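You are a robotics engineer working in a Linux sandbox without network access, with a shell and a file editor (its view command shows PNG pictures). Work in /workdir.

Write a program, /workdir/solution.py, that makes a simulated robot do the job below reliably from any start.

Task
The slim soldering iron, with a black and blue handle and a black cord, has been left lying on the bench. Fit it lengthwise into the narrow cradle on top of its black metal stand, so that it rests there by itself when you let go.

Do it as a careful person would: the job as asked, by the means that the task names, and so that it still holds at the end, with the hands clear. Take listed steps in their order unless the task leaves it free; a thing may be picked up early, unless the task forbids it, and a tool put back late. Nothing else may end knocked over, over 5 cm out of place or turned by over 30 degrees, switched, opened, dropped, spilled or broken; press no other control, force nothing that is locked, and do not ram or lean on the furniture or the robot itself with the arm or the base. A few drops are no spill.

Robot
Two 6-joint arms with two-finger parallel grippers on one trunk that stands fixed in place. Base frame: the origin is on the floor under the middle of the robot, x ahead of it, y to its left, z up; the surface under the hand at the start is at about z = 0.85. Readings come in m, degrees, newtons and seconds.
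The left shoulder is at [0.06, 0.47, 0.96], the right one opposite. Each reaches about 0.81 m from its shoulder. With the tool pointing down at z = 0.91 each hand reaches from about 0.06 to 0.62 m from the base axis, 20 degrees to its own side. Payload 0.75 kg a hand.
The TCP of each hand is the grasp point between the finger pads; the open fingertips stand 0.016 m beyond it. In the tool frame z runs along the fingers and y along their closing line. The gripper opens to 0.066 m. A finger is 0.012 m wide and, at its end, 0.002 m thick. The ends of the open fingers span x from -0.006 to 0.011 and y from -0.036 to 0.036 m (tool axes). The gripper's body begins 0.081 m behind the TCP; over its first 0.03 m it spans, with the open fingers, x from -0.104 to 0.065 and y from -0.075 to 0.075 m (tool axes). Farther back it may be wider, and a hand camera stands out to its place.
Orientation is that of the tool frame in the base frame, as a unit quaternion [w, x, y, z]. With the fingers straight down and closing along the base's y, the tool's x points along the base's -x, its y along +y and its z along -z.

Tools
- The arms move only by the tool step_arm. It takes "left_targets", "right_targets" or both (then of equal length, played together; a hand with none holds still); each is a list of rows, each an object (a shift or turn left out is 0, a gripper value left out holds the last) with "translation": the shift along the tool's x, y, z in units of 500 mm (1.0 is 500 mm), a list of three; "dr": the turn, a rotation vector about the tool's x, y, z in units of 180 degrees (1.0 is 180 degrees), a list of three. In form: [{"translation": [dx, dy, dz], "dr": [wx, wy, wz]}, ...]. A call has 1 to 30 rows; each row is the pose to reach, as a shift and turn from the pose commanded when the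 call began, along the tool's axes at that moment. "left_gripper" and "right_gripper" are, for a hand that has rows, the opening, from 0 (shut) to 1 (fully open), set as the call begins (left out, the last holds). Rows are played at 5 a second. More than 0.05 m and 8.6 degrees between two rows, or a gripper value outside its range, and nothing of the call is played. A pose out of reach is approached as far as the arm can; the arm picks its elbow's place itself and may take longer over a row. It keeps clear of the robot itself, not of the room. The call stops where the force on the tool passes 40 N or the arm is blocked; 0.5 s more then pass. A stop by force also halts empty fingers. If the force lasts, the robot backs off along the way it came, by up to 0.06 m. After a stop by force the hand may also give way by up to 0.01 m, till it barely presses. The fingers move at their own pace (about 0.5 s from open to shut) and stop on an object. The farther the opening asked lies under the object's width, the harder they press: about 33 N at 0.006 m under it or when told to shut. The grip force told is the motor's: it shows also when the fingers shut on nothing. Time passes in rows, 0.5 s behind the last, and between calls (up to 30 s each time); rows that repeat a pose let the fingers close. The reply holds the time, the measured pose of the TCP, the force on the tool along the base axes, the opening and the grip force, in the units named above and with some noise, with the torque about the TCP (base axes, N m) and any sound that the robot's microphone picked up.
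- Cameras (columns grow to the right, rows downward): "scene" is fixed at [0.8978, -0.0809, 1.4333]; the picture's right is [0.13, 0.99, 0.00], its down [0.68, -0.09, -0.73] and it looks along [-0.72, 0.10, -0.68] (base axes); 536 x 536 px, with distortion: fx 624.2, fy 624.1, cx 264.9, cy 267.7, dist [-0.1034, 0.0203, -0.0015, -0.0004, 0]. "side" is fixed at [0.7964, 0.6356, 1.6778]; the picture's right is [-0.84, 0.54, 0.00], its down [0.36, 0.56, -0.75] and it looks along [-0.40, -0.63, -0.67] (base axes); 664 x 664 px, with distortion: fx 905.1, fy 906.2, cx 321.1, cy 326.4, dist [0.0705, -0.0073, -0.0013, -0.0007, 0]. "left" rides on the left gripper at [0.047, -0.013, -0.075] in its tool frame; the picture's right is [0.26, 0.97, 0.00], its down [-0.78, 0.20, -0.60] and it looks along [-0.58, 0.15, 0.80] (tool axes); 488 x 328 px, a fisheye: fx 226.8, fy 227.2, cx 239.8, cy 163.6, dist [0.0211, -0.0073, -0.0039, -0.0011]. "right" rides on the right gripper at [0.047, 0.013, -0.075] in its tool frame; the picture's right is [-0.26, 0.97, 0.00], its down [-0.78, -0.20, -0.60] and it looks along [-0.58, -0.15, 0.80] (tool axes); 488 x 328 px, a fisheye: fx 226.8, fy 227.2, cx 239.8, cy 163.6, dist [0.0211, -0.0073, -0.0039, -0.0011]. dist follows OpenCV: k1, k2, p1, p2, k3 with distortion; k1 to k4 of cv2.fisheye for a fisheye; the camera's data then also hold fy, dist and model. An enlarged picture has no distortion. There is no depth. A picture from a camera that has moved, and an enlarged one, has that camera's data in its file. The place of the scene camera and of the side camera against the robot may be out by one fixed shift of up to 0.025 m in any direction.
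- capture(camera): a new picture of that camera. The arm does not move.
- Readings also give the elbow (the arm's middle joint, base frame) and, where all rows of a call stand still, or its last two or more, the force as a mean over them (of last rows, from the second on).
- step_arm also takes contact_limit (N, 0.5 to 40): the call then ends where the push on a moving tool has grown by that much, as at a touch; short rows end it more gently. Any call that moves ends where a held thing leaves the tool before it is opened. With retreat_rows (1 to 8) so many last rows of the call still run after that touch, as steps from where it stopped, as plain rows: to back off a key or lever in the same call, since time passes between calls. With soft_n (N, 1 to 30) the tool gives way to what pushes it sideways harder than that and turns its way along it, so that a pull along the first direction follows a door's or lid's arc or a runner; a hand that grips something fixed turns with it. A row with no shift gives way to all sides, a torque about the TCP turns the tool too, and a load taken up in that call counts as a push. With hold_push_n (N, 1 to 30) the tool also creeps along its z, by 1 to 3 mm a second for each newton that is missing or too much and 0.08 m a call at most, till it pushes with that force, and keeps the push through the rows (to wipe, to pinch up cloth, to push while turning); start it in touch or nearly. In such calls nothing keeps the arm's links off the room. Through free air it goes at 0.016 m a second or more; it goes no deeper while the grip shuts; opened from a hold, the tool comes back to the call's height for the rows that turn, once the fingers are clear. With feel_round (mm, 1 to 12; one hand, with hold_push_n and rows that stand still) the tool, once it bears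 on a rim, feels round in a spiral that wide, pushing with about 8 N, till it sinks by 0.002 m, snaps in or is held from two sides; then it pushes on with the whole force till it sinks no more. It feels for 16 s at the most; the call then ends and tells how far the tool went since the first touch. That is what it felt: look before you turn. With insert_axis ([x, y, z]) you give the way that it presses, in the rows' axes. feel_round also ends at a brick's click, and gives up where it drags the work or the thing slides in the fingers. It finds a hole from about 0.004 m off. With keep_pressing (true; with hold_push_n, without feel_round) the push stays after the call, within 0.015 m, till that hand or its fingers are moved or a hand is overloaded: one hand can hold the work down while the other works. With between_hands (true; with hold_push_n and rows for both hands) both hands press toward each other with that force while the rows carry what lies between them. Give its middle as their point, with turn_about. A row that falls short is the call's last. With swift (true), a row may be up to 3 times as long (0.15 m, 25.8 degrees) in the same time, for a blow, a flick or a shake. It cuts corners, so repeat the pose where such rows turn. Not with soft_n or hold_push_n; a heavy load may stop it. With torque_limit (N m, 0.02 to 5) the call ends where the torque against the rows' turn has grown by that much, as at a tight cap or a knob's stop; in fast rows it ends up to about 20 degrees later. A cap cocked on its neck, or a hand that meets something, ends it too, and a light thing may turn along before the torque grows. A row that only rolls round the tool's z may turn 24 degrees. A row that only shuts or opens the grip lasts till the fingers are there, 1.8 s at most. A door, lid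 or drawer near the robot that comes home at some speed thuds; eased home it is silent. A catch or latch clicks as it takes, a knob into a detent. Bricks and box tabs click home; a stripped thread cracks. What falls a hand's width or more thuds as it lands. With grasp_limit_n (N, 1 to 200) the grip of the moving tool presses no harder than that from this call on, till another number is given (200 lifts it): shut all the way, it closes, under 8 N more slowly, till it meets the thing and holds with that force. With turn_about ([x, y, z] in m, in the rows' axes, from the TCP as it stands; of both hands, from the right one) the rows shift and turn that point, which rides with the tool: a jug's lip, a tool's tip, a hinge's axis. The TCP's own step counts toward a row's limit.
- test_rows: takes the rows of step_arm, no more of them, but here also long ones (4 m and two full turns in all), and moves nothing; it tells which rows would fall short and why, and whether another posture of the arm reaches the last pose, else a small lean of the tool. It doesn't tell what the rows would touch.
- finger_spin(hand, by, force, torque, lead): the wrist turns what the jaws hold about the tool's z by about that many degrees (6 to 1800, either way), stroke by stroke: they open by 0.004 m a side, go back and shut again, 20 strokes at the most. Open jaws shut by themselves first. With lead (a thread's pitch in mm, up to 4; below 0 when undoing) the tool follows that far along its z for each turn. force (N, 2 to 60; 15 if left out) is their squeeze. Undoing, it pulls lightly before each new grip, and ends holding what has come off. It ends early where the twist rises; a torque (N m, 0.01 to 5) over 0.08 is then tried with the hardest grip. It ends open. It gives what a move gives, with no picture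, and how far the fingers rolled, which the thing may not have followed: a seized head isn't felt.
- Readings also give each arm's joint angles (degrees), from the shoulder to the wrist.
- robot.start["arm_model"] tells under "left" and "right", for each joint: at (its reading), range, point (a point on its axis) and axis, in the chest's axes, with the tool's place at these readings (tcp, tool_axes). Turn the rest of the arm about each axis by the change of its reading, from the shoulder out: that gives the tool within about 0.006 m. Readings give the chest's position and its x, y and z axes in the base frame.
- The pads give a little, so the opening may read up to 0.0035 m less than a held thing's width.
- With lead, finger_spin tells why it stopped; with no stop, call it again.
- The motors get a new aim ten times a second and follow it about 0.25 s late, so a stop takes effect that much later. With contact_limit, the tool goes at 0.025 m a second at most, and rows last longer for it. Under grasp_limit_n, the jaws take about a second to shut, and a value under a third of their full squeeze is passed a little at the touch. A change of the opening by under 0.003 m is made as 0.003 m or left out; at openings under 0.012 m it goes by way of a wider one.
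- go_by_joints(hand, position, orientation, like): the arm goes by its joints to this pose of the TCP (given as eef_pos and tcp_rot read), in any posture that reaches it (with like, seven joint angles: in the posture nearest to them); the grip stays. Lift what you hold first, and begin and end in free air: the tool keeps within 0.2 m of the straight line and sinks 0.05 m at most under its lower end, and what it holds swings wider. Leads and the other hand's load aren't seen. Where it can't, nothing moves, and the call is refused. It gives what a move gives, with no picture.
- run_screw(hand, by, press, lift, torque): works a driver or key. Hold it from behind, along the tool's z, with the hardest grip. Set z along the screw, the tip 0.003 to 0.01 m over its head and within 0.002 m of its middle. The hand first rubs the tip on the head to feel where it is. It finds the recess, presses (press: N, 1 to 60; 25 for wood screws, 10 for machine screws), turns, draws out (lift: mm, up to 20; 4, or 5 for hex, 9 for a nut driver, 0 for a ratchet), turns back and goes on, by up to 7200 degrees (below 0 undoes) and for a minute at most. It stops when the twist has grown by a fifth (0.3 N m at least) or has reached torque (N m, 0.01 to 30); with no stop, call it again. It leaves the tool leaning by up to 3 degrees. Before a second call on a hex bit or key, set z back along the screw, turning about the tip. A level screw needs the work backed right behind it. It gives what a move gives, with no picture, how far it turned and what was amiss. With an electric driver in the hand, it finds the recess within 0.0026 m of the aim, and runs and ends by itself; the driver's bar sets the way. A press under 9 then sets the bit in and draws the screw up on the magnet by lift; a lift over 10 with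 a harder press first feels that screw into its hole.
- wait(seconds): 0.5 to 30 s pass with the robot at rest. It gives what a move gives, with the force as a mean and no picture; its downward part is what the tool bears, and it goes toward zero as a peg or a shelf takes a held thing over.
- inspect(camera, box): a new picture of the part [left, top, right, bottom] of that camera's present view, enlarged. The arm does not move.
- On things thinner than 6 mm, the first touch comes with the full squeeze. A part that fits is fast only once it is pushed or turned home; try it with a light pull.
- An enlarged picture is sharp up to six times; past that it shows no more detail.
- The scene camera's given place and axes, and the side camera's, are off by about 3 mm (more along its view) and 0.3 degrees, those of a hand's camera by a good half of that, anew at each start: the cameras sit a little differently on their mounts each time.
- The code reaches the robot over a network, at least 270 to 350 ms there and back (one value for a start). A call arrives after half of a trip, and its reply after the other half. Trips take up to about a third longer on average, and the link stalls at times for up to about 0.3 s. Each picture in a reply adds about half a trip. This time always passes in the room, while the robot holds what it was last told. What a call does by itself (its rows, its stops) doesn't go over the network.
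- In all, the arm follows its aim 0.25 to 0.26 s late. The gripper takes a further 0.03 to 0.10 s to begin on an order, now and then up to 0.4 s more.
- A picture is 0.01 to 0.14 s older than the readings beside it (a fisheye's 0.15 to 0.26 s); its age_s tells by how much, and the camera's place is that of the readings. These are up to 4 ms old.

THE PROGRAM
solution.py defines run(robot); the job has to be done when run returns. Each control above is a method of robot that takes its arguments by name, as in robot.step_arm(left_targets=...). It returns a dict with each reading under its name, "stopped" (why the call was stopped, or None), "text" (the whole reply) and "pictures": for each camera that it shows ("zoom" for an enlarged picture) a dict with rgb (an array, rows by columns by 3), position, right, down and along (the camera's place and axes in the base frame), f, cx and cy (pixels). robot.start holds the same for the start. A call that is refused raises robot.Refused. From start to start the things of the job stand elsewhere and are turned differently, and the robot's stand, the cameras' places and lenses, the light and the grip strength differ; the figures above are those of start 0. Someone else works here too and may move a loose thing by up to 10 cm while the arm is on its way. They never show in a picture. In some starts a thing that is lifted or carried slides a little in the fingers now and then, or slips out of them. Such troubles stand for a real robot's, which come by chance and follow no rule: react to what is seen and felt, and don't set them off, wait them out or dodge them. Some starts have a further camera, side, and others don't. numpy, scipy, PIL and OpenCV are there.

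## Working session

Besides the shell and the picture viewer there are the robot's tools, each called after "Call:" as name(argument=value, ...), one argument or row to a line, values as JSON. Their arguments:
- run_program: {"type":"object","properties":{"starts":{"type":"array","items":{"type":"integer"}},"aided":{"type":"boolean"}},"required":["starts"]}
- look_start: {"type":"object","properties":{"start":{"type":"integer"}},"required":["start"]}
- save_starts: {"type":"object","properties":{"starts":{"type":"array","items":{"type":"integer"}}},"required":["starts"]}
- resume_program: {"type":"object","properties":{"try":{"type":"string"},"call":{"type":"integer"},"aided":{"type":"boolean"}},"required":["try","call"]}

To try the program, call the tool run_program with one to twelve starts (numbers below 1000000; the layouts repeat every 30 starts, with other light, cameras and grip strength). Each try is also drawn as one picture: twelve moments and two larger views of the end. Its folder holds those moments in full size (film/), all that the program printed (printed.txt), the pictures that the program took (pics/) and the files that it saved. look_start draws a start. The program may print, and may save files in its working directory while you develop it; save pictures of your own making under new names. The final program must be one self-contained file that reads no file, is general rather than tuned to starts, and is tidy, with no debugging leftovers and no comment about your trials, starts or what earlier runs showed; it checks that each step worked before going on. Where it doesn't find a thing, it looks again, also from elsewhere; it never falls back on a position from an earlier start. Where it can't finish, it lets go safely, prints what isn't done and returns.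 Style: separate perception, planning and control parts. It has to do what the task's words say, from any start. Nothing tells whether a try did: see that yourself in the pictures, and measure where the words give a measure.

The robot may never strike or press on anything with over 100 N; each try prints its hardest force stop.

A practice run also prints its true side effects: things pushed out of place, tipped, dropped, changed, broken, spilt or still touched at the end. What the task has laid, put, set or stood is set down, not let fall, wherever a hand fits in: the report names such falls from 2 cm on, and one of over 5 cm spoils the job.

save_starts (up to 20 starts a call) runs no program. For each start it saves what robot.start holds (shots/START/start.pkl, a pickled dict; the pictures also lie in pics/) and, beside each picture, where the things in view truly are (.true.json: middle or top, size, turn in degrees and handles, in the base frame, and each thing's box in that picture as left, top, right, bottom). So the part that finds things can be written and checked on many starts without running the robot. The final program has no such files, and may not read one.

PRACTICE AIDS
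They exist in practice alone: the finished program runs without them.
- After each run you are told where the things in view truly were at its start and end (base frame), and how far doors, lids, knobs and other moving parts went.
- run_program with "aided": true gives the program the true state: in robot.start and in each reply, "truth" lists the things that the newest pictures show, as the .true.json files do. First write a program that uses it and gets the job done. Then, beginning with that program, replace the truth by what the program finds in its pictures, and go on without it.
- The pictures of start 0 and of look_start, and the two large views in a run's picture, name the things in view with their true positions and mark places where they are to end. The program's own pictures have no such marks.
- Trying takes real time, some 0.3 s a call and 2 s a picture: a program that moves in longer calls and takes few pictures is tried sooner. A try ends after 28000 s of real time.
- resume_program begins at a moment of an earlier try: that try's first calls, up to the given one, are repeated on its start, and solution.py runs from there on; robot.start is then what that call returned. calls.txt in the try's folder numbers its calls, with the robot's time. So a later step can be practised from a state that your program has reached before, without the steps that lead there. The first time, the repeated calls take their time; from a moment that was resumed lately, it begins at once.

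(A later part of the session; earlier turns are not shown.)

```bash
cd /workdir && ls && cat build.sh && wc -l src/*.py && cat src/a_head.py
```

```text
build.sh
colors.py
common.py
fitdims.py
fitiron.py
lib.py
montage.py
offs.pkl
pics
plot.py
queue
runs
shots
solution.py
src
src_v1
start0
straight.pkl
summ.py
t_chain.py
t_col.py
t_detect.py
t_direct.py
t_film.py
t_finger.py
t_fit.py
t_fric.py
t_fric2.py
t_fric3.py
t_fric4.py
t_path.py
t_pics.py
t_plan.py
t_reach.py
t_refit.py
t_resid.py
t_roll.py
t_spring.py
t_sup.py
t_tab.py
t_wrist.py
tools_list.py
tri.py
view
xb.sh
#!/bin/bash
cd /workdir
if [ "$1" = final ]; then cat src/[a-e]_*.py > solution.py; else cat src/[a-e]_*.py src/z_dev.py > solution.py; fi
  233 src/a_head.py
  589 src/b_perception.py
  257 src/c_planning.py
  455 src/d_control.py
   29 src/x_exp.py
   89 src/z_dev.py
 1652 total
"""Lay the soldering iron in the cradle of its stand.

Perception fits 3-D outlines of the iron and the stand to all cameras at once, which also
tells how far each camera and each hand truly is from its reading.  Planning picks the hand
and its lean.  Control picks the iron up, guides it into the forks by sight and checks the result.
Lengths are in metres and angles in radians unless a name says otherwise.
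"""
import collections
import contextlib
import itertools

import cv2
import numpy as np
from scipy.spatial import ConvexHull
from scipy.spatial.transform import Rotation

MM = 0.001
DEG = np.pi / 180
UP = np.array([0.0, 0.0, 1.0])
BENCH_Z = 0.85
FINGERS_DOWN = np.diag([-1.0, 1.0, -1.0])
HANDS = ("right", "left")
FIXED_CAMERAS = ("scene", "side")


# ======================================================================================
# Geometry and the shapes of the things
# ======================================================================================

def unit(v):
    return v / np.maximum(np.linalg.norm(v, axis=-1, keepdims=True), 1e-12)


def turn(vector):
    return Rotation.from_rotvec(vector).as_matrix()


def turn_of(matrix):
    return Rotation.from_matrix(matrix).as_rotvec()


def pose(rotation, position):
    result = np.eye(4)
    result[:3, :3], result[:3, 3] = rotation, position
    return result


def flat_pose(x, y, z, yaw):
    return pose(turn(UP * yaw), [x, y, z])


def apply(frame, points):
    return np.asarray(points, float) @ frame[:3, :3].T + frame[:3, 3]


def nudged(frame, step):
    """The frame shifted by step[:3] and turned about its own origin by step[3:] (base axes)."""
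    return pose(turn(step[3:]) @ frame[:3, :3], frame[:3, 3] + step[:3])


def step_between(start, end):
    return np.r_[end[:3, 3] - start[:3, 3], turn_of(end[:3, :3] @ start[:3, :3].T)]


def shifted(frame, shift):
    return pose(frame[:3, :3], frame[:3, 3] + shift)


def heading(frame):
    return np.arctan2(frame[1, 0], frame[0, 0])


def axis_frame(frame, like=UP):
    """The frame, rolled about its x so that z comes closest to a given direction."""
    x = frame[:3, 0]
    y = unit(np.cross(like, x))
    return pose(np.column_stack([x, y, np.cross(x, y)]), frame[:3, 3])


def wrap(angle):
    return (angle + np.pi) % (2 * np.pi) - np.pi


BENCH, DARK, BLUE, STEEL, ROBOT = range(5)


class Solid:
    """A convex piece of one material, given by its corners in millimetres."""

    def __init__(self, corners, material):
        self.corners = np.array(corners, float) * MM
        self.planes = np.unique(ConvexHull(self.corners).equations.round(7), axis=0)
        self.material = material

    def hit(self, eye, rays):
        """Distance along each ray to the solid (inf for a miss) and the normal there."""
        rate = rays @ self.planes[:, :3].T
        reach = -(self.planes[:, :3] @ eye + self.planes[:, 3]) / np.where(rate == 0, 1e-12, rate)
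        entries = np.where(rate < 0, reach, -np.inf)
        enter, leave = entries.max(1), np.where(rate < 0, np.inf, reach).min(1)
        return np.where((enter < leave) & (enter > 0), enter, np.inf), self.planes[entries.argmax(1), :3]

    def clearance(self, points):
        return (points @ self.planes[:, :3].T + self.planes[:, 3]).max(-1)


def box(xs, ys, zs):
    return list(itertools.product(xs, ys, zs))


def along_lines(lines, spacing):
    """Evenly spaced points and their tangents on polylines given in millimetres."""
    points, tangents = [], []
    for line in lines:
        line = np.array(line, float)
        for a, b in zip(line[:-1], line[1:]):
            count = max(1, int(np.linalg.norm(b - a) / spacing))
            points.append(a + np.outer((np.arange(count) + 0.5) / count, b - a))
            tangents.append(np.tile(unit(b - a), (count, 1)))
    return np.vstack(points) * MM, np.vstack(tangents)


class Stand:
    """Origin on the bench midway between the two forks, x toward the steel tip guard."""
    FORK_X = 22 * MM
    FORK_TOP = 52.6 * MM
    AXIS_HEIGHT = 43.3 * MM         # of an iron that lies in both notches
    HOOKED = -4 * MM                # where along them it lies with its collar against the front fork
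    MIDDLE = np.array([30, 0, 20]) * MM
    RADIUS = 0.085

    def __init__(self):
        foot, shoulder, top = self._rim(0, 0.8), self._rim(0, 10.3), self._rim(1.5, 11.8)
        self.solids = [Solid(foot + shoulder + top, DARK)]
        lines = [foot + foot[:1], shoulder + shoulder[:1], top + top[:1]]
        for x, notch, floor in ((22, 7.0, 37.8), (-22, 8.8, 36.0)):
            xs = (x - 2.9, x + 2.9)
            self.solids.append(Solid(box(xs, (-15.7, 15.7), (11.8, floor)), DARK))
            self.solids += [Solid(box(xs, (s * notch, s * 15.7), (floor - 1, 52.6)), DARK) for s in (-1, 1)]
            face = [(-15.7, 11.8), (-15.7, 52.6), (-notch, 52.6), (-notch, floor),
                    (notch, floor), (notch, 52.6), (15.7, 52.6), (15.7, 11.8)]
            lines += [[(side, y, z) for y, z in face + face[:1]] for side in xs]
            lines += [[(side, y, z) for side in xs] for y, z in face]
        guard_x, guard_z = (48.3, 101.9), (34.7, 51.0)
        self.solids += [Solid(corners, STEEL) for corners in (
            box(guard_x, (-12.5, 12.5), (34.7, 35.7)), box((100.9, 101.9), (-12.5, 12.5), guard_z),
            box(guard_x, (-12.5, -11.5), guard_z), box(guard_x, (11.5, 12.5), guard_z),
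            box((36.3, 68.5), (-18, 18), (11.8, 13.2)), box((56, 65), (-5, 5), (13.2, 34.7)))]
        plan = [(48.3, -12.5), (101.9, -12.5), (101.9, 12.5), (48.3, 12.5)]
        lines += [[(x, y, 51.0) for x, y in plan], [(x, y, 34.7) for x, y in plan + plan[:1]]]
        lines += [[(x, y, z) for z in guard_z] for x, y in plan]
        lines.append([(68.5, -18, 13.2), (36.3, -18, 13.2), (36.3, 18, 13.2), (68.5, 18, 13.2)])
        self.points, self.tangents = along_lines(lines, 1.8)

    @staticmethod
    def _rim(inset, z):
        centres = ((60, 26.6), (-32.2, 26.6), (-32.2, -26.6), (60, -26.6))
        return [(x + (8.9 - inset) * np.cos(a), y + (8.9 - inset) * np.sin(a), z)
                for quarter, (x, y) in enumerate(centres) for a in (90 * quarter + np.arange(0, 91, 30)) * DEG]

    def edges(self, eye):
        return self.points, self.tangents


class Iron:
    """A body of revolution: origin on the axis where the cradle's middle belongs, x toward the tip."""
    TAIL, TIP = -65 * MM, 97 * MM
    LYING_HEIGHT = 8.5 * MM
    MIDDLE = np.array([16, 0, 0]) * MM
    RADIUS = 0.09
    PIECES = ((DARK, ((-65, 3.5), (-51, 4.9))),
              (DARK, ((-51, 4.9), (-47, 7.2), (-41, 7.4), (-8.5, 7.1))),
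              (BLUE, ((-8.5, 7.1), (2, 5.8))),
              (BLUE, ((2, 5.8), (29.3, 5.6))),
              (DARK, ((29.3, 5.6), (32, 8.5), (34.3, 8.5), (35, 7))),
              (DARK, ((35, 4.8), (43.3, 4.8))),
              (STEEL, ((43.3, 3.1), (77.5, 3.1), (79, 2))),
              (STEEL, ((79, 1.9), (86, 1.9), (97, 0.5))))
    RINGS = ((-8.5, 7.1), (29.3, 5.6), (32, 8.5), (34.3, 8.5), (43.3, 4.8), (43.3, 3.1), (79, 2))

    def __init__(self):
        around = np.arange(20) * 18 * DEG
        self.solids = [Solid([(x, r * np.cos(a), r * np.sin(a)) for x, r in profile for a in around], material)
                       for material, profile in self.PIECES]
        self.profile, self.slopes = along_lines([profile for _, profile in self.PIECES], 1.2)
        rings = []
        for x, r in self.RINGS:
            rings.append([(x, r * np.cos(a), r * np.sin(a)) for a in np.linspace(0, 2 * np.pi, int(4 * r) + 2)])
        self.ring_points, self.ring_tangents = along_lines(rings, 2.0)

    def edges(self, eye):
        """The rings, and the two lines where sight from the eye grazes the body."""
        x, r = self.profile.T
        graze = (r + self.slopes[:, 1] / self.slopes[:, 0] * (eye[0] - x)) / np.hypot(eye[1], eye[2])
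        seen = np.abs(graze) < 0.95
        points, tangents = [self.ring_points], [self.ring_tangents]
        for side in (-1, 1):
            angle = np.arctan2(eye[2], eye[1]) + side * np.arccos(graze[seen])
            outward = np.c_[np.cos(angle), np.sin(angle)]
            points.append(np.c_[x[seen], r[seen, None] * outward])
            tangents.append(np.c_[self.slopes[seen, 0], self.slopes[seen, 1:] * outward])
        return np.vstack(points), np.vstack(tangents)


FINGERTIP = 16 * MM                 # beyond the TCP
HAND_BOXES = (((-22, 22), (-75, 75), (-81, -115)), ((-104, -22), (-24, 24), (-100, -145)),
              ((38, 65), (-24, 24), (-77, -105)), ((-40, 40), (-40, 40), (-115, -230)))


def gripper_solids(opening):
    """A rough hull of the hand in its tool frame; the four pieces of the fingers come first."""
    half = opening / MM / 2
    pieces = (box((-6.5, 7), (0, 2.5), (16.5,)) + box((-22, 22), (3, 22), (-46,)) + box((-15, 15), (3, 22), (-81,)),
              box((-22, 23), (9, 31), (-41, -62)) + box((-18, 18), (9, 31), (-81,)))
    solids = [Solid([(x, side * (half + y), z) for x, y, z in piece], ROBOT) for piece in pieces for side in (-1, 1)]
    return solids + [Solid(box(*sides), ROBOT) for sides in HAND_BOXES]


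SHAPES = {"stand": Stand(), "iron": Iron()}
IRON_AXIS = np.outer(np.linspace(Iron.TAIL, Iron.TIP, 15), [1, 0, 0])
STAND_BLOCKS = np.array([[[-41, -36, 0], [69, 36, 12]], [[-25, -16, 0], [-19, 16, 53]],
                         [[19, -16, 0], [25, 16, 53]], [[48, -13, 0], [102, 13, 51]]]) * MM


def cradle_frame(stand, along=0.0):
    """The frame of an iron that lies in the cradle."""
    return shifted(stand, stand[:3, 0] * along + UP * Stand.AXIS_HEIGHT)


def gap_to_stand(points, stand):
    """Distance from points to the blocks that enclose the stand's base, its forks and its guard."""
    local = (points - stand[:3, 3]) @ stand[:3, :3]
    return np.sqrt(np.min([((local - np.clip(local, low, high)) ** 2).sum(-1) for low, high in STAND_BLOCKS], 0))
```

```bash
cd /workdir && cat src/d_control.py
```

```text
# ======================================================================================
# Control
# ======================================================================================

class Setback(Exception):
    """A step did not work; the job goes on from a fresh look."""


class ForceStop(Setback):
    """The robot stopped a move for the force that it read."""


class Arm:
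    """One arm: its readings, how far they are out, and moves in the frames that perception uses."""
    FULL_OPENING = 0.066
    DEAD_BAND = np.array([0.26, 0.4, 0.8, 0.27, 0.45, 0.33]) * DEG
    SHOULDER = np.arange(6) == 1
    BAND_PER_REACH = 3.4 * DEG      # the shoulder's dead band grows with its load

    def __init__(self, robot, hand, state):
        self.robot, self.hand, self.state = robot, hand, state
        self.kinematics = Kinematics(robot.start, hand)
        self.lead = np.zeros(6)         # of each joint's command over its angle
        self.easy_bend = 42 * DEG       # of the elbow; under it, shoulder and elbow do not strain against each other
        self.error = np.zeros(6)
        self.corrected_at = None        # the reading at which the error was last measured
        self.borrowed = False
        self.held = None                # the iron's frame in the tool frame
        self.depth_doubt = 0.0          # how well it is known how deep between the fingers it lies

    @property
    def reading(self):
        w, x, y, z = self.state[self.hand + "_tcp_rot"]
        return pose(Rotation.from_quat([x, y, z, w]).as_matrix(), self.state[self.hand + "_eef_pos"])

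    @property
    def frame(self):
        return nudged(self.reading, self.error)

    @property
    def angles(self):
        return np.array(self.state[self.hand + "_joint angles"])[self.kinematics.movable] * DEG

    @property
    def opening(self):
        return self.state[self.hand + "_gripper_width"]

    def doubt(self):
        """Deviations of shift and turn of frame; they grow with the way since the last correction."""
        if self.corrected_at is None:
            return (8 * MM if self.borrowed else 15 * MM), 3.5 * DEG
        step = step_between(self.corrected_at, self.reading)
        way = min(1.0, np.linalg.norm(step[:3]) / 0.25 + np.linalg.norm(step[3:]) / (60 * DEG))
        return (2 + 5 * way) * MM, (1 + 2 * way) * DEG

    def correct(self, frame):
        self.error, self.corrected_at = step_between(self.reading, frame), self.reading

    def borrow_error(self, other):
        """Until this hand has been measured, take the shift found for the other: it is mostly the cameras'."""
        if self.corrected_at is None:
            self.error[:3], self.borrowed = other.error[:3], True

    def follow(self, frames, stride=0.02, opening=None):
        """Send the tool through frames.

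        With the elbow nearly straight, the joints' friction reads as a level force that may stop a move
        in free air; from such a stop it goes on with less strain.
        """
        while True:
            try:
                self.play([self.kinematics.forward(angles)[0] for angles in self.commands(frames, stride)], opening)
                break
            except ForceStop:
                bend = self.kinematics.posture(self.reading)[0]
                if not self.easy_bend - 5 * DEG < bend < 65 * DEG or abs(self.state[self.hand + "_ft_force"][2]) > 16:
                    raise
                self.easy_bend = bend + 12 * DEG
                frames = frames[np.argmin([np.linalg.norm(step_between(self.frame, frame)) for frame in frames]):]
        miss = step_between(self.frame, frames[-1])
        if np.linalg.norm(miss[:3]) > 0.035 or np.linalg.norm(miss[3:]) > 8 * DEG:
            raise Setback(f"the {self.hand} hand fell short")

    def commands(self, frames, stride):
        """Joint commands that take the tool through frames, beginning with the present one.

        Friction leaves each joint a dead band, so its command runs ahead by half of that in the
        direction in which it is to turn.  The shoulder's band is wide: it is left at rest, with its
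        command in the middle of the band, where the other joints can make the move.
        """
        angles, aim, lead = self.angles, self.reading, self.lead
        commands = [angles + lead]
        for frame in frames:
            wanted = nudged(frame, -self.error)
            step = step_between(aim, self.kinematics.within_reach(wanted))
            end, rest = self.kinematics.solve(angles, step, ~self.SHOULDER)
            spared = len(frames) == 1 and np.linalg.norm(rest[:3]) < 0.3 * MM and np.linalg.norm(rest[3:]) < 0.7 * DEG
            if not spared:
                end, rest = self.kinematics.solve(angles, step, 1)
            reached = nudged(aim, step - rest)
            if (np.linalg.norm(step_between(reached, wanted)[:3]) > 0.02 or np.abs(end - angles).max() > 45 * DEG
                    or not self.kinematics.allows(end)):
                raise Setback(f"the {self.hand} arm cannot make the move")
            reach = np.linalg.norm((aim[:3, 3] - self.kinematics.shoulder)[:2])
            half_band = (self.DEAD_BAND + self.SHOULDER * self.BAND_PER_REACH * reach) / 2
            lead = np.where(np.abs(end - angles) > 0.06 * DEG, np.sign(end - angles) * half_band, lead)
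            lead[self.SHOULDER & spared] = 0
            shoulder_rise, elbow_rise = (self.kinematics.forward(angles)[1][2] * lead)[1:3]
            bend = self.kinematics.posture(np.array([aim, reached]))[0].min()
            if shoulder_rise * elbow_rise < 0 and bend < self.easy_bend:
                first = self.SHOULDER ^ (elbow_rise > 0)
                commands += self.by_turns(angles, end, lead, first)
                lead = lead * ~first
            else:
                count = 1 + int(max(np.linalg.norm(step[:3]) / stride, np.linalg.norm(step[3:]) / (6 * DEG)))
                shares = [0] * 2 * (len(commands) == 1) + list(range(1, count))
                shares += [count - 0.45, count - 0.12, count] if frame is frames[-1] else [count]
                commands += [angles + (end - angles) * share / count + lead for share in shares]
            angles, aim = end, reached
        self.lead = lead
        return commands

    @staticmethod
    def by_turns(start, end, lead, first):
        """Joint commands that turn the first joints and the others in alternate small steps."""
        count = 1 + int(max(abs(end - start)[1] / (1.2 * DEG), np.abs(end - start).max() / (5 * DEG)))
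        angles, commands = start, []
        for moving in (first, ~first) * count:
            commands.append(angles + lead * moving)
            angles = angles + (end - start) / count * moving
            commands += [angles + lead * moving] * 2
        return commands

    def play(self, commands, opening=None):
        """Play commanded frames, of which the first is the present one."""
        rows = [commands[0]]
        for start, end in zip(commands[:-1], commands[1:]):
            step = step_between(start, end)
            count = 1 + int(max(np.linalg.norm(step[:3]) / 0.04, np.linalg.norm(step[3:]) / (8 * DEG)))
            rows += [nudged(start, step * (k + 1) / count) for k in range(count)]
        arguments = {} if opening is None else {self.hand + "_gripper": min(1.0, opening / self.FULL_OPENING)}
        for first in range(0, len(rows) - 1, 30):
            part = [np.linalg.inv(rows[first]) @ row for row in rows[first + 1:first + 31]]
            arguments[self.hand + "_targets"] = [{"translation": (row[:3, 3] / 0.5).tolist(),
                                                  "dr": (turn_of(row[:3, :3]) / np.pi).tolist()} for row in part]
            try:
                self.state.update(self.robot.step_arm(**arguments))
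            except self.robot.Refused as refusal:
                raise Setback(f"a move was refused ({refusal})") from refusal
            reason = self.state["stopped"]
            if reason:
                self.lead = np.zeros(6)
                raise (ForceStop if "force" in reason else Setback)(f"the {self.hand} hand was stopped ({reason})")

    def glide(self, frame, stride=0.006, opening=None):
        self.follow([frame], stride, opening)

    def settle(self, frame, tries=3):
        """Glide to a frame and correct what is left."""
        for _ in range(tries):
            step = step_between(self.frame, frame)
            if np.linalg.norm(step[:2]) < 1.0 * MM and abs(step[2]) < 3.5 * MM and np.linalg.norm(step[3:]) < 1.2 * DEG:
                break
            self.glide(frame)

    def lower(self, frame):
        """Come down to a frame at which the hand or its load touches, and press lightly."""
        self.glide(shifted(frame, -2 * MM * UP), 0.004)
        if self.frame[2, 3] > frame[2, 3] + 1.5 * MM:
            self.glide(shifted(self.frame, (frame[2, 3] - self.frame[2, 3] - 1 * MM) * UP), 0.004)

    def withdraw(self, way):
        """Move off by a shift; a command that pressed on something first has to come back from beneath it."""
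        goal = shifted(self.frame, way)
        for _ in range(3):
            if self.frame[2, 3] < goal[2, 3] - 8 * MM:
                self.glide(goal, 0.007)

    def set_opening(self, opening):
        self.play([np.eye(4)] * 5, opening)

    def grips_iron(self):
        return 7.5 * MM < self.opening < 17.5 * MM


def seat_errors(iron, seat):
    """Where the iron's axis lies against its seat: along, and (sideways, up) at the front and the rear fork."""
    local = np.linalg.inv(seat) @ iron
    if local[0, 0] < 0.5:
        return np.inf, np.full((2, 2), np.inf)
    return local[0, 3], np.array([(local[:3, 3] + local[:3, 0] * (x - local[0, 3]) / local[0, 0])[1:]
                                  for x in (Stand.FORK_X, -Stand.FORK_X)])


def is_seated(iron, stand, front_play, rear_play):
    """Whether the iron lies in both notches, no more than the given plays above their floors."""
    along, forks = seat_errors(iron, cradle_frame(stand))
    return (abs(along) < 7 * MM and np.abs(forks[:, 0]).max() < 3.5 * MM
            and np.all(np.abs(forks[:, 1]) < [front_play, rear_play]))


class Job:
    ROUNDS = 14
    LOOKOUTS = ((0.44, 0.12, 20), (0.34, 0.14, 0), (0.44, 0.30, 20))    # ahead, to the hand's side, lean in degrees

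    def __init__(self, robot):
        self.robot = robot
        state = dict(robot.start)
        self.arms = {hand: Arm(robot, hand, state) for hand in HANDS}
        self.eyes = Eyes(robot, self.arms)
        self.attempts = collections.Counter()
        self.pickup = None              # where the iron lay before it was last lifted

    @property
    def iron(self):
        return self.eyes.things["iron"]

    @property
    def stand(self):
        return self.eyes.things["stand"]

    def do(self):
        """Gives None when the iron rests in the cradle, else what is left undone."""
        for rounds_left in range(self.ROUNDS, -1, -1):
            for arm in self.arms.values():
                self.park(arm)
            missing = self.survey()
            if missing:
                return f"the {missing} was not found, so the iron is not in the cradle"
            if is_seated(self.iron, self.stand, 11 * MM, 3 * MM):
                return None
            move = self.plan() if rounds_left else None
            if move is None:
                break
            try:
                self.carry_out(move)
            except Setback as setback:
                print(f"Starting over: {setback}.")
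                self.recover(move.arm)
        return "the iron could not be brought to rest in the cradle"

    def plan(self, busy=None):
        """The next move; a hand that is already at the iron is preferred."""
        extra = collections.Counter({(hand, final): 0.6 for hand in HANDS for final in (False, True)
                                     if busy is not None and hand != busy.hand})
        return plan_move(self.arms.values(), self.iron, self.stand, self.eyes.bare_bench(), self.attempts + extra)

    def survey(self):
        """Bring the places of stand and iron up to date; gives the name of one that cannot be found."""
        eyes = self.eyes
        fit = eyes.look(list(eyes.things)) if eyes.things else None
        lost = [name for name in SHAPES if fit is None or fit.quality(name) < Fit.SURE]
        for name in lost:
            if not (eyes.find_from_fixed_cameras(name) or self.search_with_hands(name)):
                return name
        if lost:
            eyes.align_cameras()
        return None

    def search_with_hands(self, name):
        for (ahead, aside, lean), arm in itertools.product(self.LOOKOUTS, self.arms.values()):
            place = [ahead, aside * np.sign(arm.kinematics.shoulder[1]), BENCH_Z + 0.17]
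            with contextlib.suppress(Setback):
                self.travel(arm, pose(turn([0, -lean * DEG, 0]) @ FINGERS_DOWN, place), Arm.FULL_OPENING)
            found = self.eyes.find(name, self.eyes.view(arm.hand))
            self.park(arm)
            if found:
                return True
        return False

    def travel(self, arm, end, opening=None):
        path = plan_path(arm, end, self.eyes.things.get("stand"))
        arm.follow(path[:-2:2] + path[-2:], opening=opening)

    def park(self, arm):
        """Take the hand back beside its shoulder, out of the other hand's and the cameras' way."""
        shoulder = arm.kinematics.shoulder
        place = np.array([shoulder[0] + 0.22, shoulder[1] * 0.72, BENCH_Z + 0.2])
        for _ in range(3):
            if np.linalg.norm(arm.frame[:3, 3] - place) > 0.05:
                with contextlib.suppress(Setback):
                    self.travel(arm, pose(turn(UP * arm.kinematics.bearing(place)) @ FINGERS_DOWN, place))

    def carry_out(self, move):
        """Go to the iron, and plan anew there, since the first look tells how far the hand truly reaches."""
        arm = move.arm
        self.attempts[move.kind] += 0.3
        self.travel(arm, self.grasp_tool(move, 75 * MM), Arm.FULL_OPENING)
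        self.sight(arm, ["iron"])
        self.attempts[move.kind] -= 0.3
        move = self.plan(arm)
        if move is None or move.arm is not arm:
            return
        self.attempts[move.kind] += 0.6
        self.pick(move)
        if move.goal is None:
            self.seat(arm)
            self.let_go(arm)
            self.level(arm)
        else:
            self.set_down(arm, [move.goal])
            self.let_go(arm)

    def sight(self, arm, names):
        """Look at the things with the hand's camera and the fixed ones; the hand has to see the iron."""
        if arm.held is not None and not arm.grips_iron():
            raise Setback("the iron has left the fingers")
        fit = self.eyes.look(names, arm)
        if arm.hand not in fit.cameras_showing("iron"):
            raise Setback(f"the {arm.hand} hand does not see the iron where it should be")
        return fit

    def grasp_tool(self, move, back=0.0):
        tool = axis_frame(self.iron) @ move.grasp
        return shifted(tool, -back * tool[:3, 2])

    def pick(self, move):
        """Close in on the iron by sight, pinch it and lift it."""
        arm = move.arm
        if np.linalg.norm(step_between(arm.frame, self.grasp_tool(move))[3:]) > 15 * DEG:
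            self.travel(arm, self.grasp_tool(move, 75 * MM))
            self.sight(arm, ["iron"])
        arm.glide(self.grasp_tool(move, 42 * MM), 0.01, NEAR_OPENING)
        self.sight(arm, ["iron"])
        arm.settle(shifted(self.grasp_tool(move, 8 * MM), 14 * MM * UP))
        self.sight(arm, ["iron"])
        arm.settle(shifted(self.grasp_tool(move), 14 * MM * UP))
        if self.iron[2, 3] > BENCH_Z + 20 * MM:
            arm.settle(self.grasp_tool(move), 2)
        else:
            arm.lower(self.grasp_tool(move))
        arm.set_opening(0.0)
        if not arm.grips_iron():
            raise Setback("the fingers did not close on the iron")
        self.pickup, arm.held, arm.depth_doubt = self.iron, np.linalg.inv(arm.frame) @ self.iron, 3 * MM
        arm.withdraw(32 * MM * UP)
        self.sight(arm, ["iron"])

    def release_plan(self, arm, goals):
        plan = plan_release(arm, goals, self.stand)
        if plan is None:
            raise Setback("the iron cannot be put there as it is held")
        return plan

    def set_down(self, arm, spots):
        """Lay the held iron on the bench at the easiest of some spots."""
        goal, tool = self.release_plan(arm, [(spot, np.linalg.norm(spot[:3, 3] - self.iron[:3, 3]) / 0.2) for spot in spots])
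        self.travel(arm, shifted(tool, 30 * MM * UP))
        self.sight(arm, ["iron"])
        goal, tool = self.release_plan(arm, [(goal, 0.0)])
        tool = above_bench(tool)
        arm.settle(shifted(tool, 14 * MM * UP), 2)
        arm.lower(tool)

    def go_over_stand(self, arm):
        """Carry the iron over the cradle; if the stand is no longer there, find it again."""
        for _ in range(3):
            self.travel(arm, shifted(self.release_plan(arm, cradle_goals(self.stand))[1], 48 * MM * UP))
            if self.sight(arm, ["stand", "iron"]).cameras_showing("stand"):
                return
            if not self.eyes.find_from_fixed_cameras("stand"):
                arm.glide(shifted(arm.frame, (self.pickup - self.iron)[:3, 3] * [1, 1, 0]), 0.02)
                if not self.eyes.find_from_fixed_cameras("stand"):
                    break
        raise Setback("the stand is not where it was")

    def seat(self, arm):
        """Line the iron up over the notches by sight, and lower it till it lies in both with its collar hooked."""
        self.go_over_stand(arm)
        goal, tool = self.release_plan(arm, cradle_goals(self.stand))
        clear = self.stand[:3, 0] * max(0.0, -1.5 * MM - seat_errors(goal, cradle_frame(self.stand))[0])
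        arm.settle(shifted(tool, clear + 27 * MM * UP))
        pushes = 0
        for _ in range(14):
            if not self.sight(arm, ["stand", "iron"]).cameras_showing("stand"):
                raise Setback("the stand is not where it was")
            goal = self.release_plan(arm, cradle_goals(self.stand))[0]
            tool = goal @ np.linalg.inv(axis_frame(self.iron)) @ arm.frame
            along, forks = seat_errors(self.iron, goal)
            height, aside = forks[:, 1].mean(), np.abs(forks[:, 0]).max()
            play = (1.2 + 1.3 * pushes) * MM
            if is_seated(self.iron, self.stand, play, play) and (along < 1 * MM or pushes == 3):
                return
            if height > 13 * MM:
                lined_up = (aside < 1.5 * MM and abs(along - np.linalg.norm(clear)) < 2.2 * MM
                            and np.ptp(forks[:, 1]) < 2 * MM)
                arm.glide(shifted(tool, clear + (7 if lined_up else 25) * MM * UP), 0.004)
            elif pushes < 3 and aside < 3 * MM and abs(along) < 7 * MM:
                arm.glide(shifted(tool, -0.7 * MM * self.stand[:3, 0] - 1.5 * MM * UP), 0.003)
                pushes += 1
            else:
                arm.withdraw((27 * MM - height) * UP)
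                pushes = 0
        raise Setback("the iron does not go into the notches")

    def level(self, arm):
        """If the cord has tipped the iron nose up, press it down and lift off so slowly that it does not swing."""
        def is_tipped():
            fit = self.eyes.look(["stand", "iron"], arm, 12 * DEG)
            return (all(arm.hand in fit.cameras_showing(name) for name in SHAPES)
                    and is_seated(self.iron, self.stand, 15 * MM, 4 * MM)
                    and not is_seated(self.iron, self.stand, 4.5 * MM, 4 * MM))

        def fingertips_at(height):
            spot = cradle_frame(self.stand, 4 * MM)[:3, 3] + height * UP
            return pose(arm.frame[:3, :3], spot - FINGERTIP * arm.frame[:3, 2])

        if is_tipped():
            arm.glide(fingertips_at(30 * MM), opening=4 * MM)
            if is_tipped():
                arm.settle(fingertips_at(22 * MM))
                arm.glide(fingertips_at(5.5 * MM), 0.002)
                arm.glide(fingertips_at(20 * MM), 0.0006)
            arm.withdraw(-45 * MM * arm.frame[:3, 2])
            self.eyes.look(["stand", "iron"], arm)

    def let_go(self, arm):
        """Open the fingers a little and draw them out along their own length."""
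        if arm.held is not None and arm.grips_iron():
            self.eyes.things["iron"] = arm.frame @ arm.held
        arm.held = None
        arm.set_opening(NEAR_OPENING)
        arm.withdraw(-30 * MM * arm.frame[:3, 2])
        arm.glide(shifted(arm.frame, -0.04 * arm.frame[:3, 2]), 0.012)

    def recover(self, arm):
        """After a setback: lay the iron down if it is still held, and free the hand."""
        if arm.held is not None and arm.grips_iron():
            try:
                self.put_back(arm)
            except Setback:
                with contextlib.suppress(Setback):
                    self.put_back_blind(arm)
        for _ in range(2):
            with contextlib.suppress(Setback):
                return self.let_go(arm)

    def put_back(self, arm):
        if gap_to_stand(apply(arm.frame @ arm.held, IRON_AXIS), self.stand).min() < 20 * MM:
            arm.withdraw(30 * MM * UP)
        self.eyes.refresh_overviews()
        self.set_down(arm, list(parking_spots(self.stand, self.eyes.bare_bench())) + [self.pickup])

    def put_back_blind(self, arm):
        """Return the iron to where it was taken from, by the readings alone."""
        tool = self.release_plan(arm, [(axis_frame(self.pickup), 0.0)])[1]
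        self.travel(arm, shifted(tool, 30 * MM * UP))
        arm.lower(above_bench(tool))


def run(robot):
    problem = Job(robot).do()
    print("The iron rests in its cradle." if problem is None else f"Not done: {problem}.")
```

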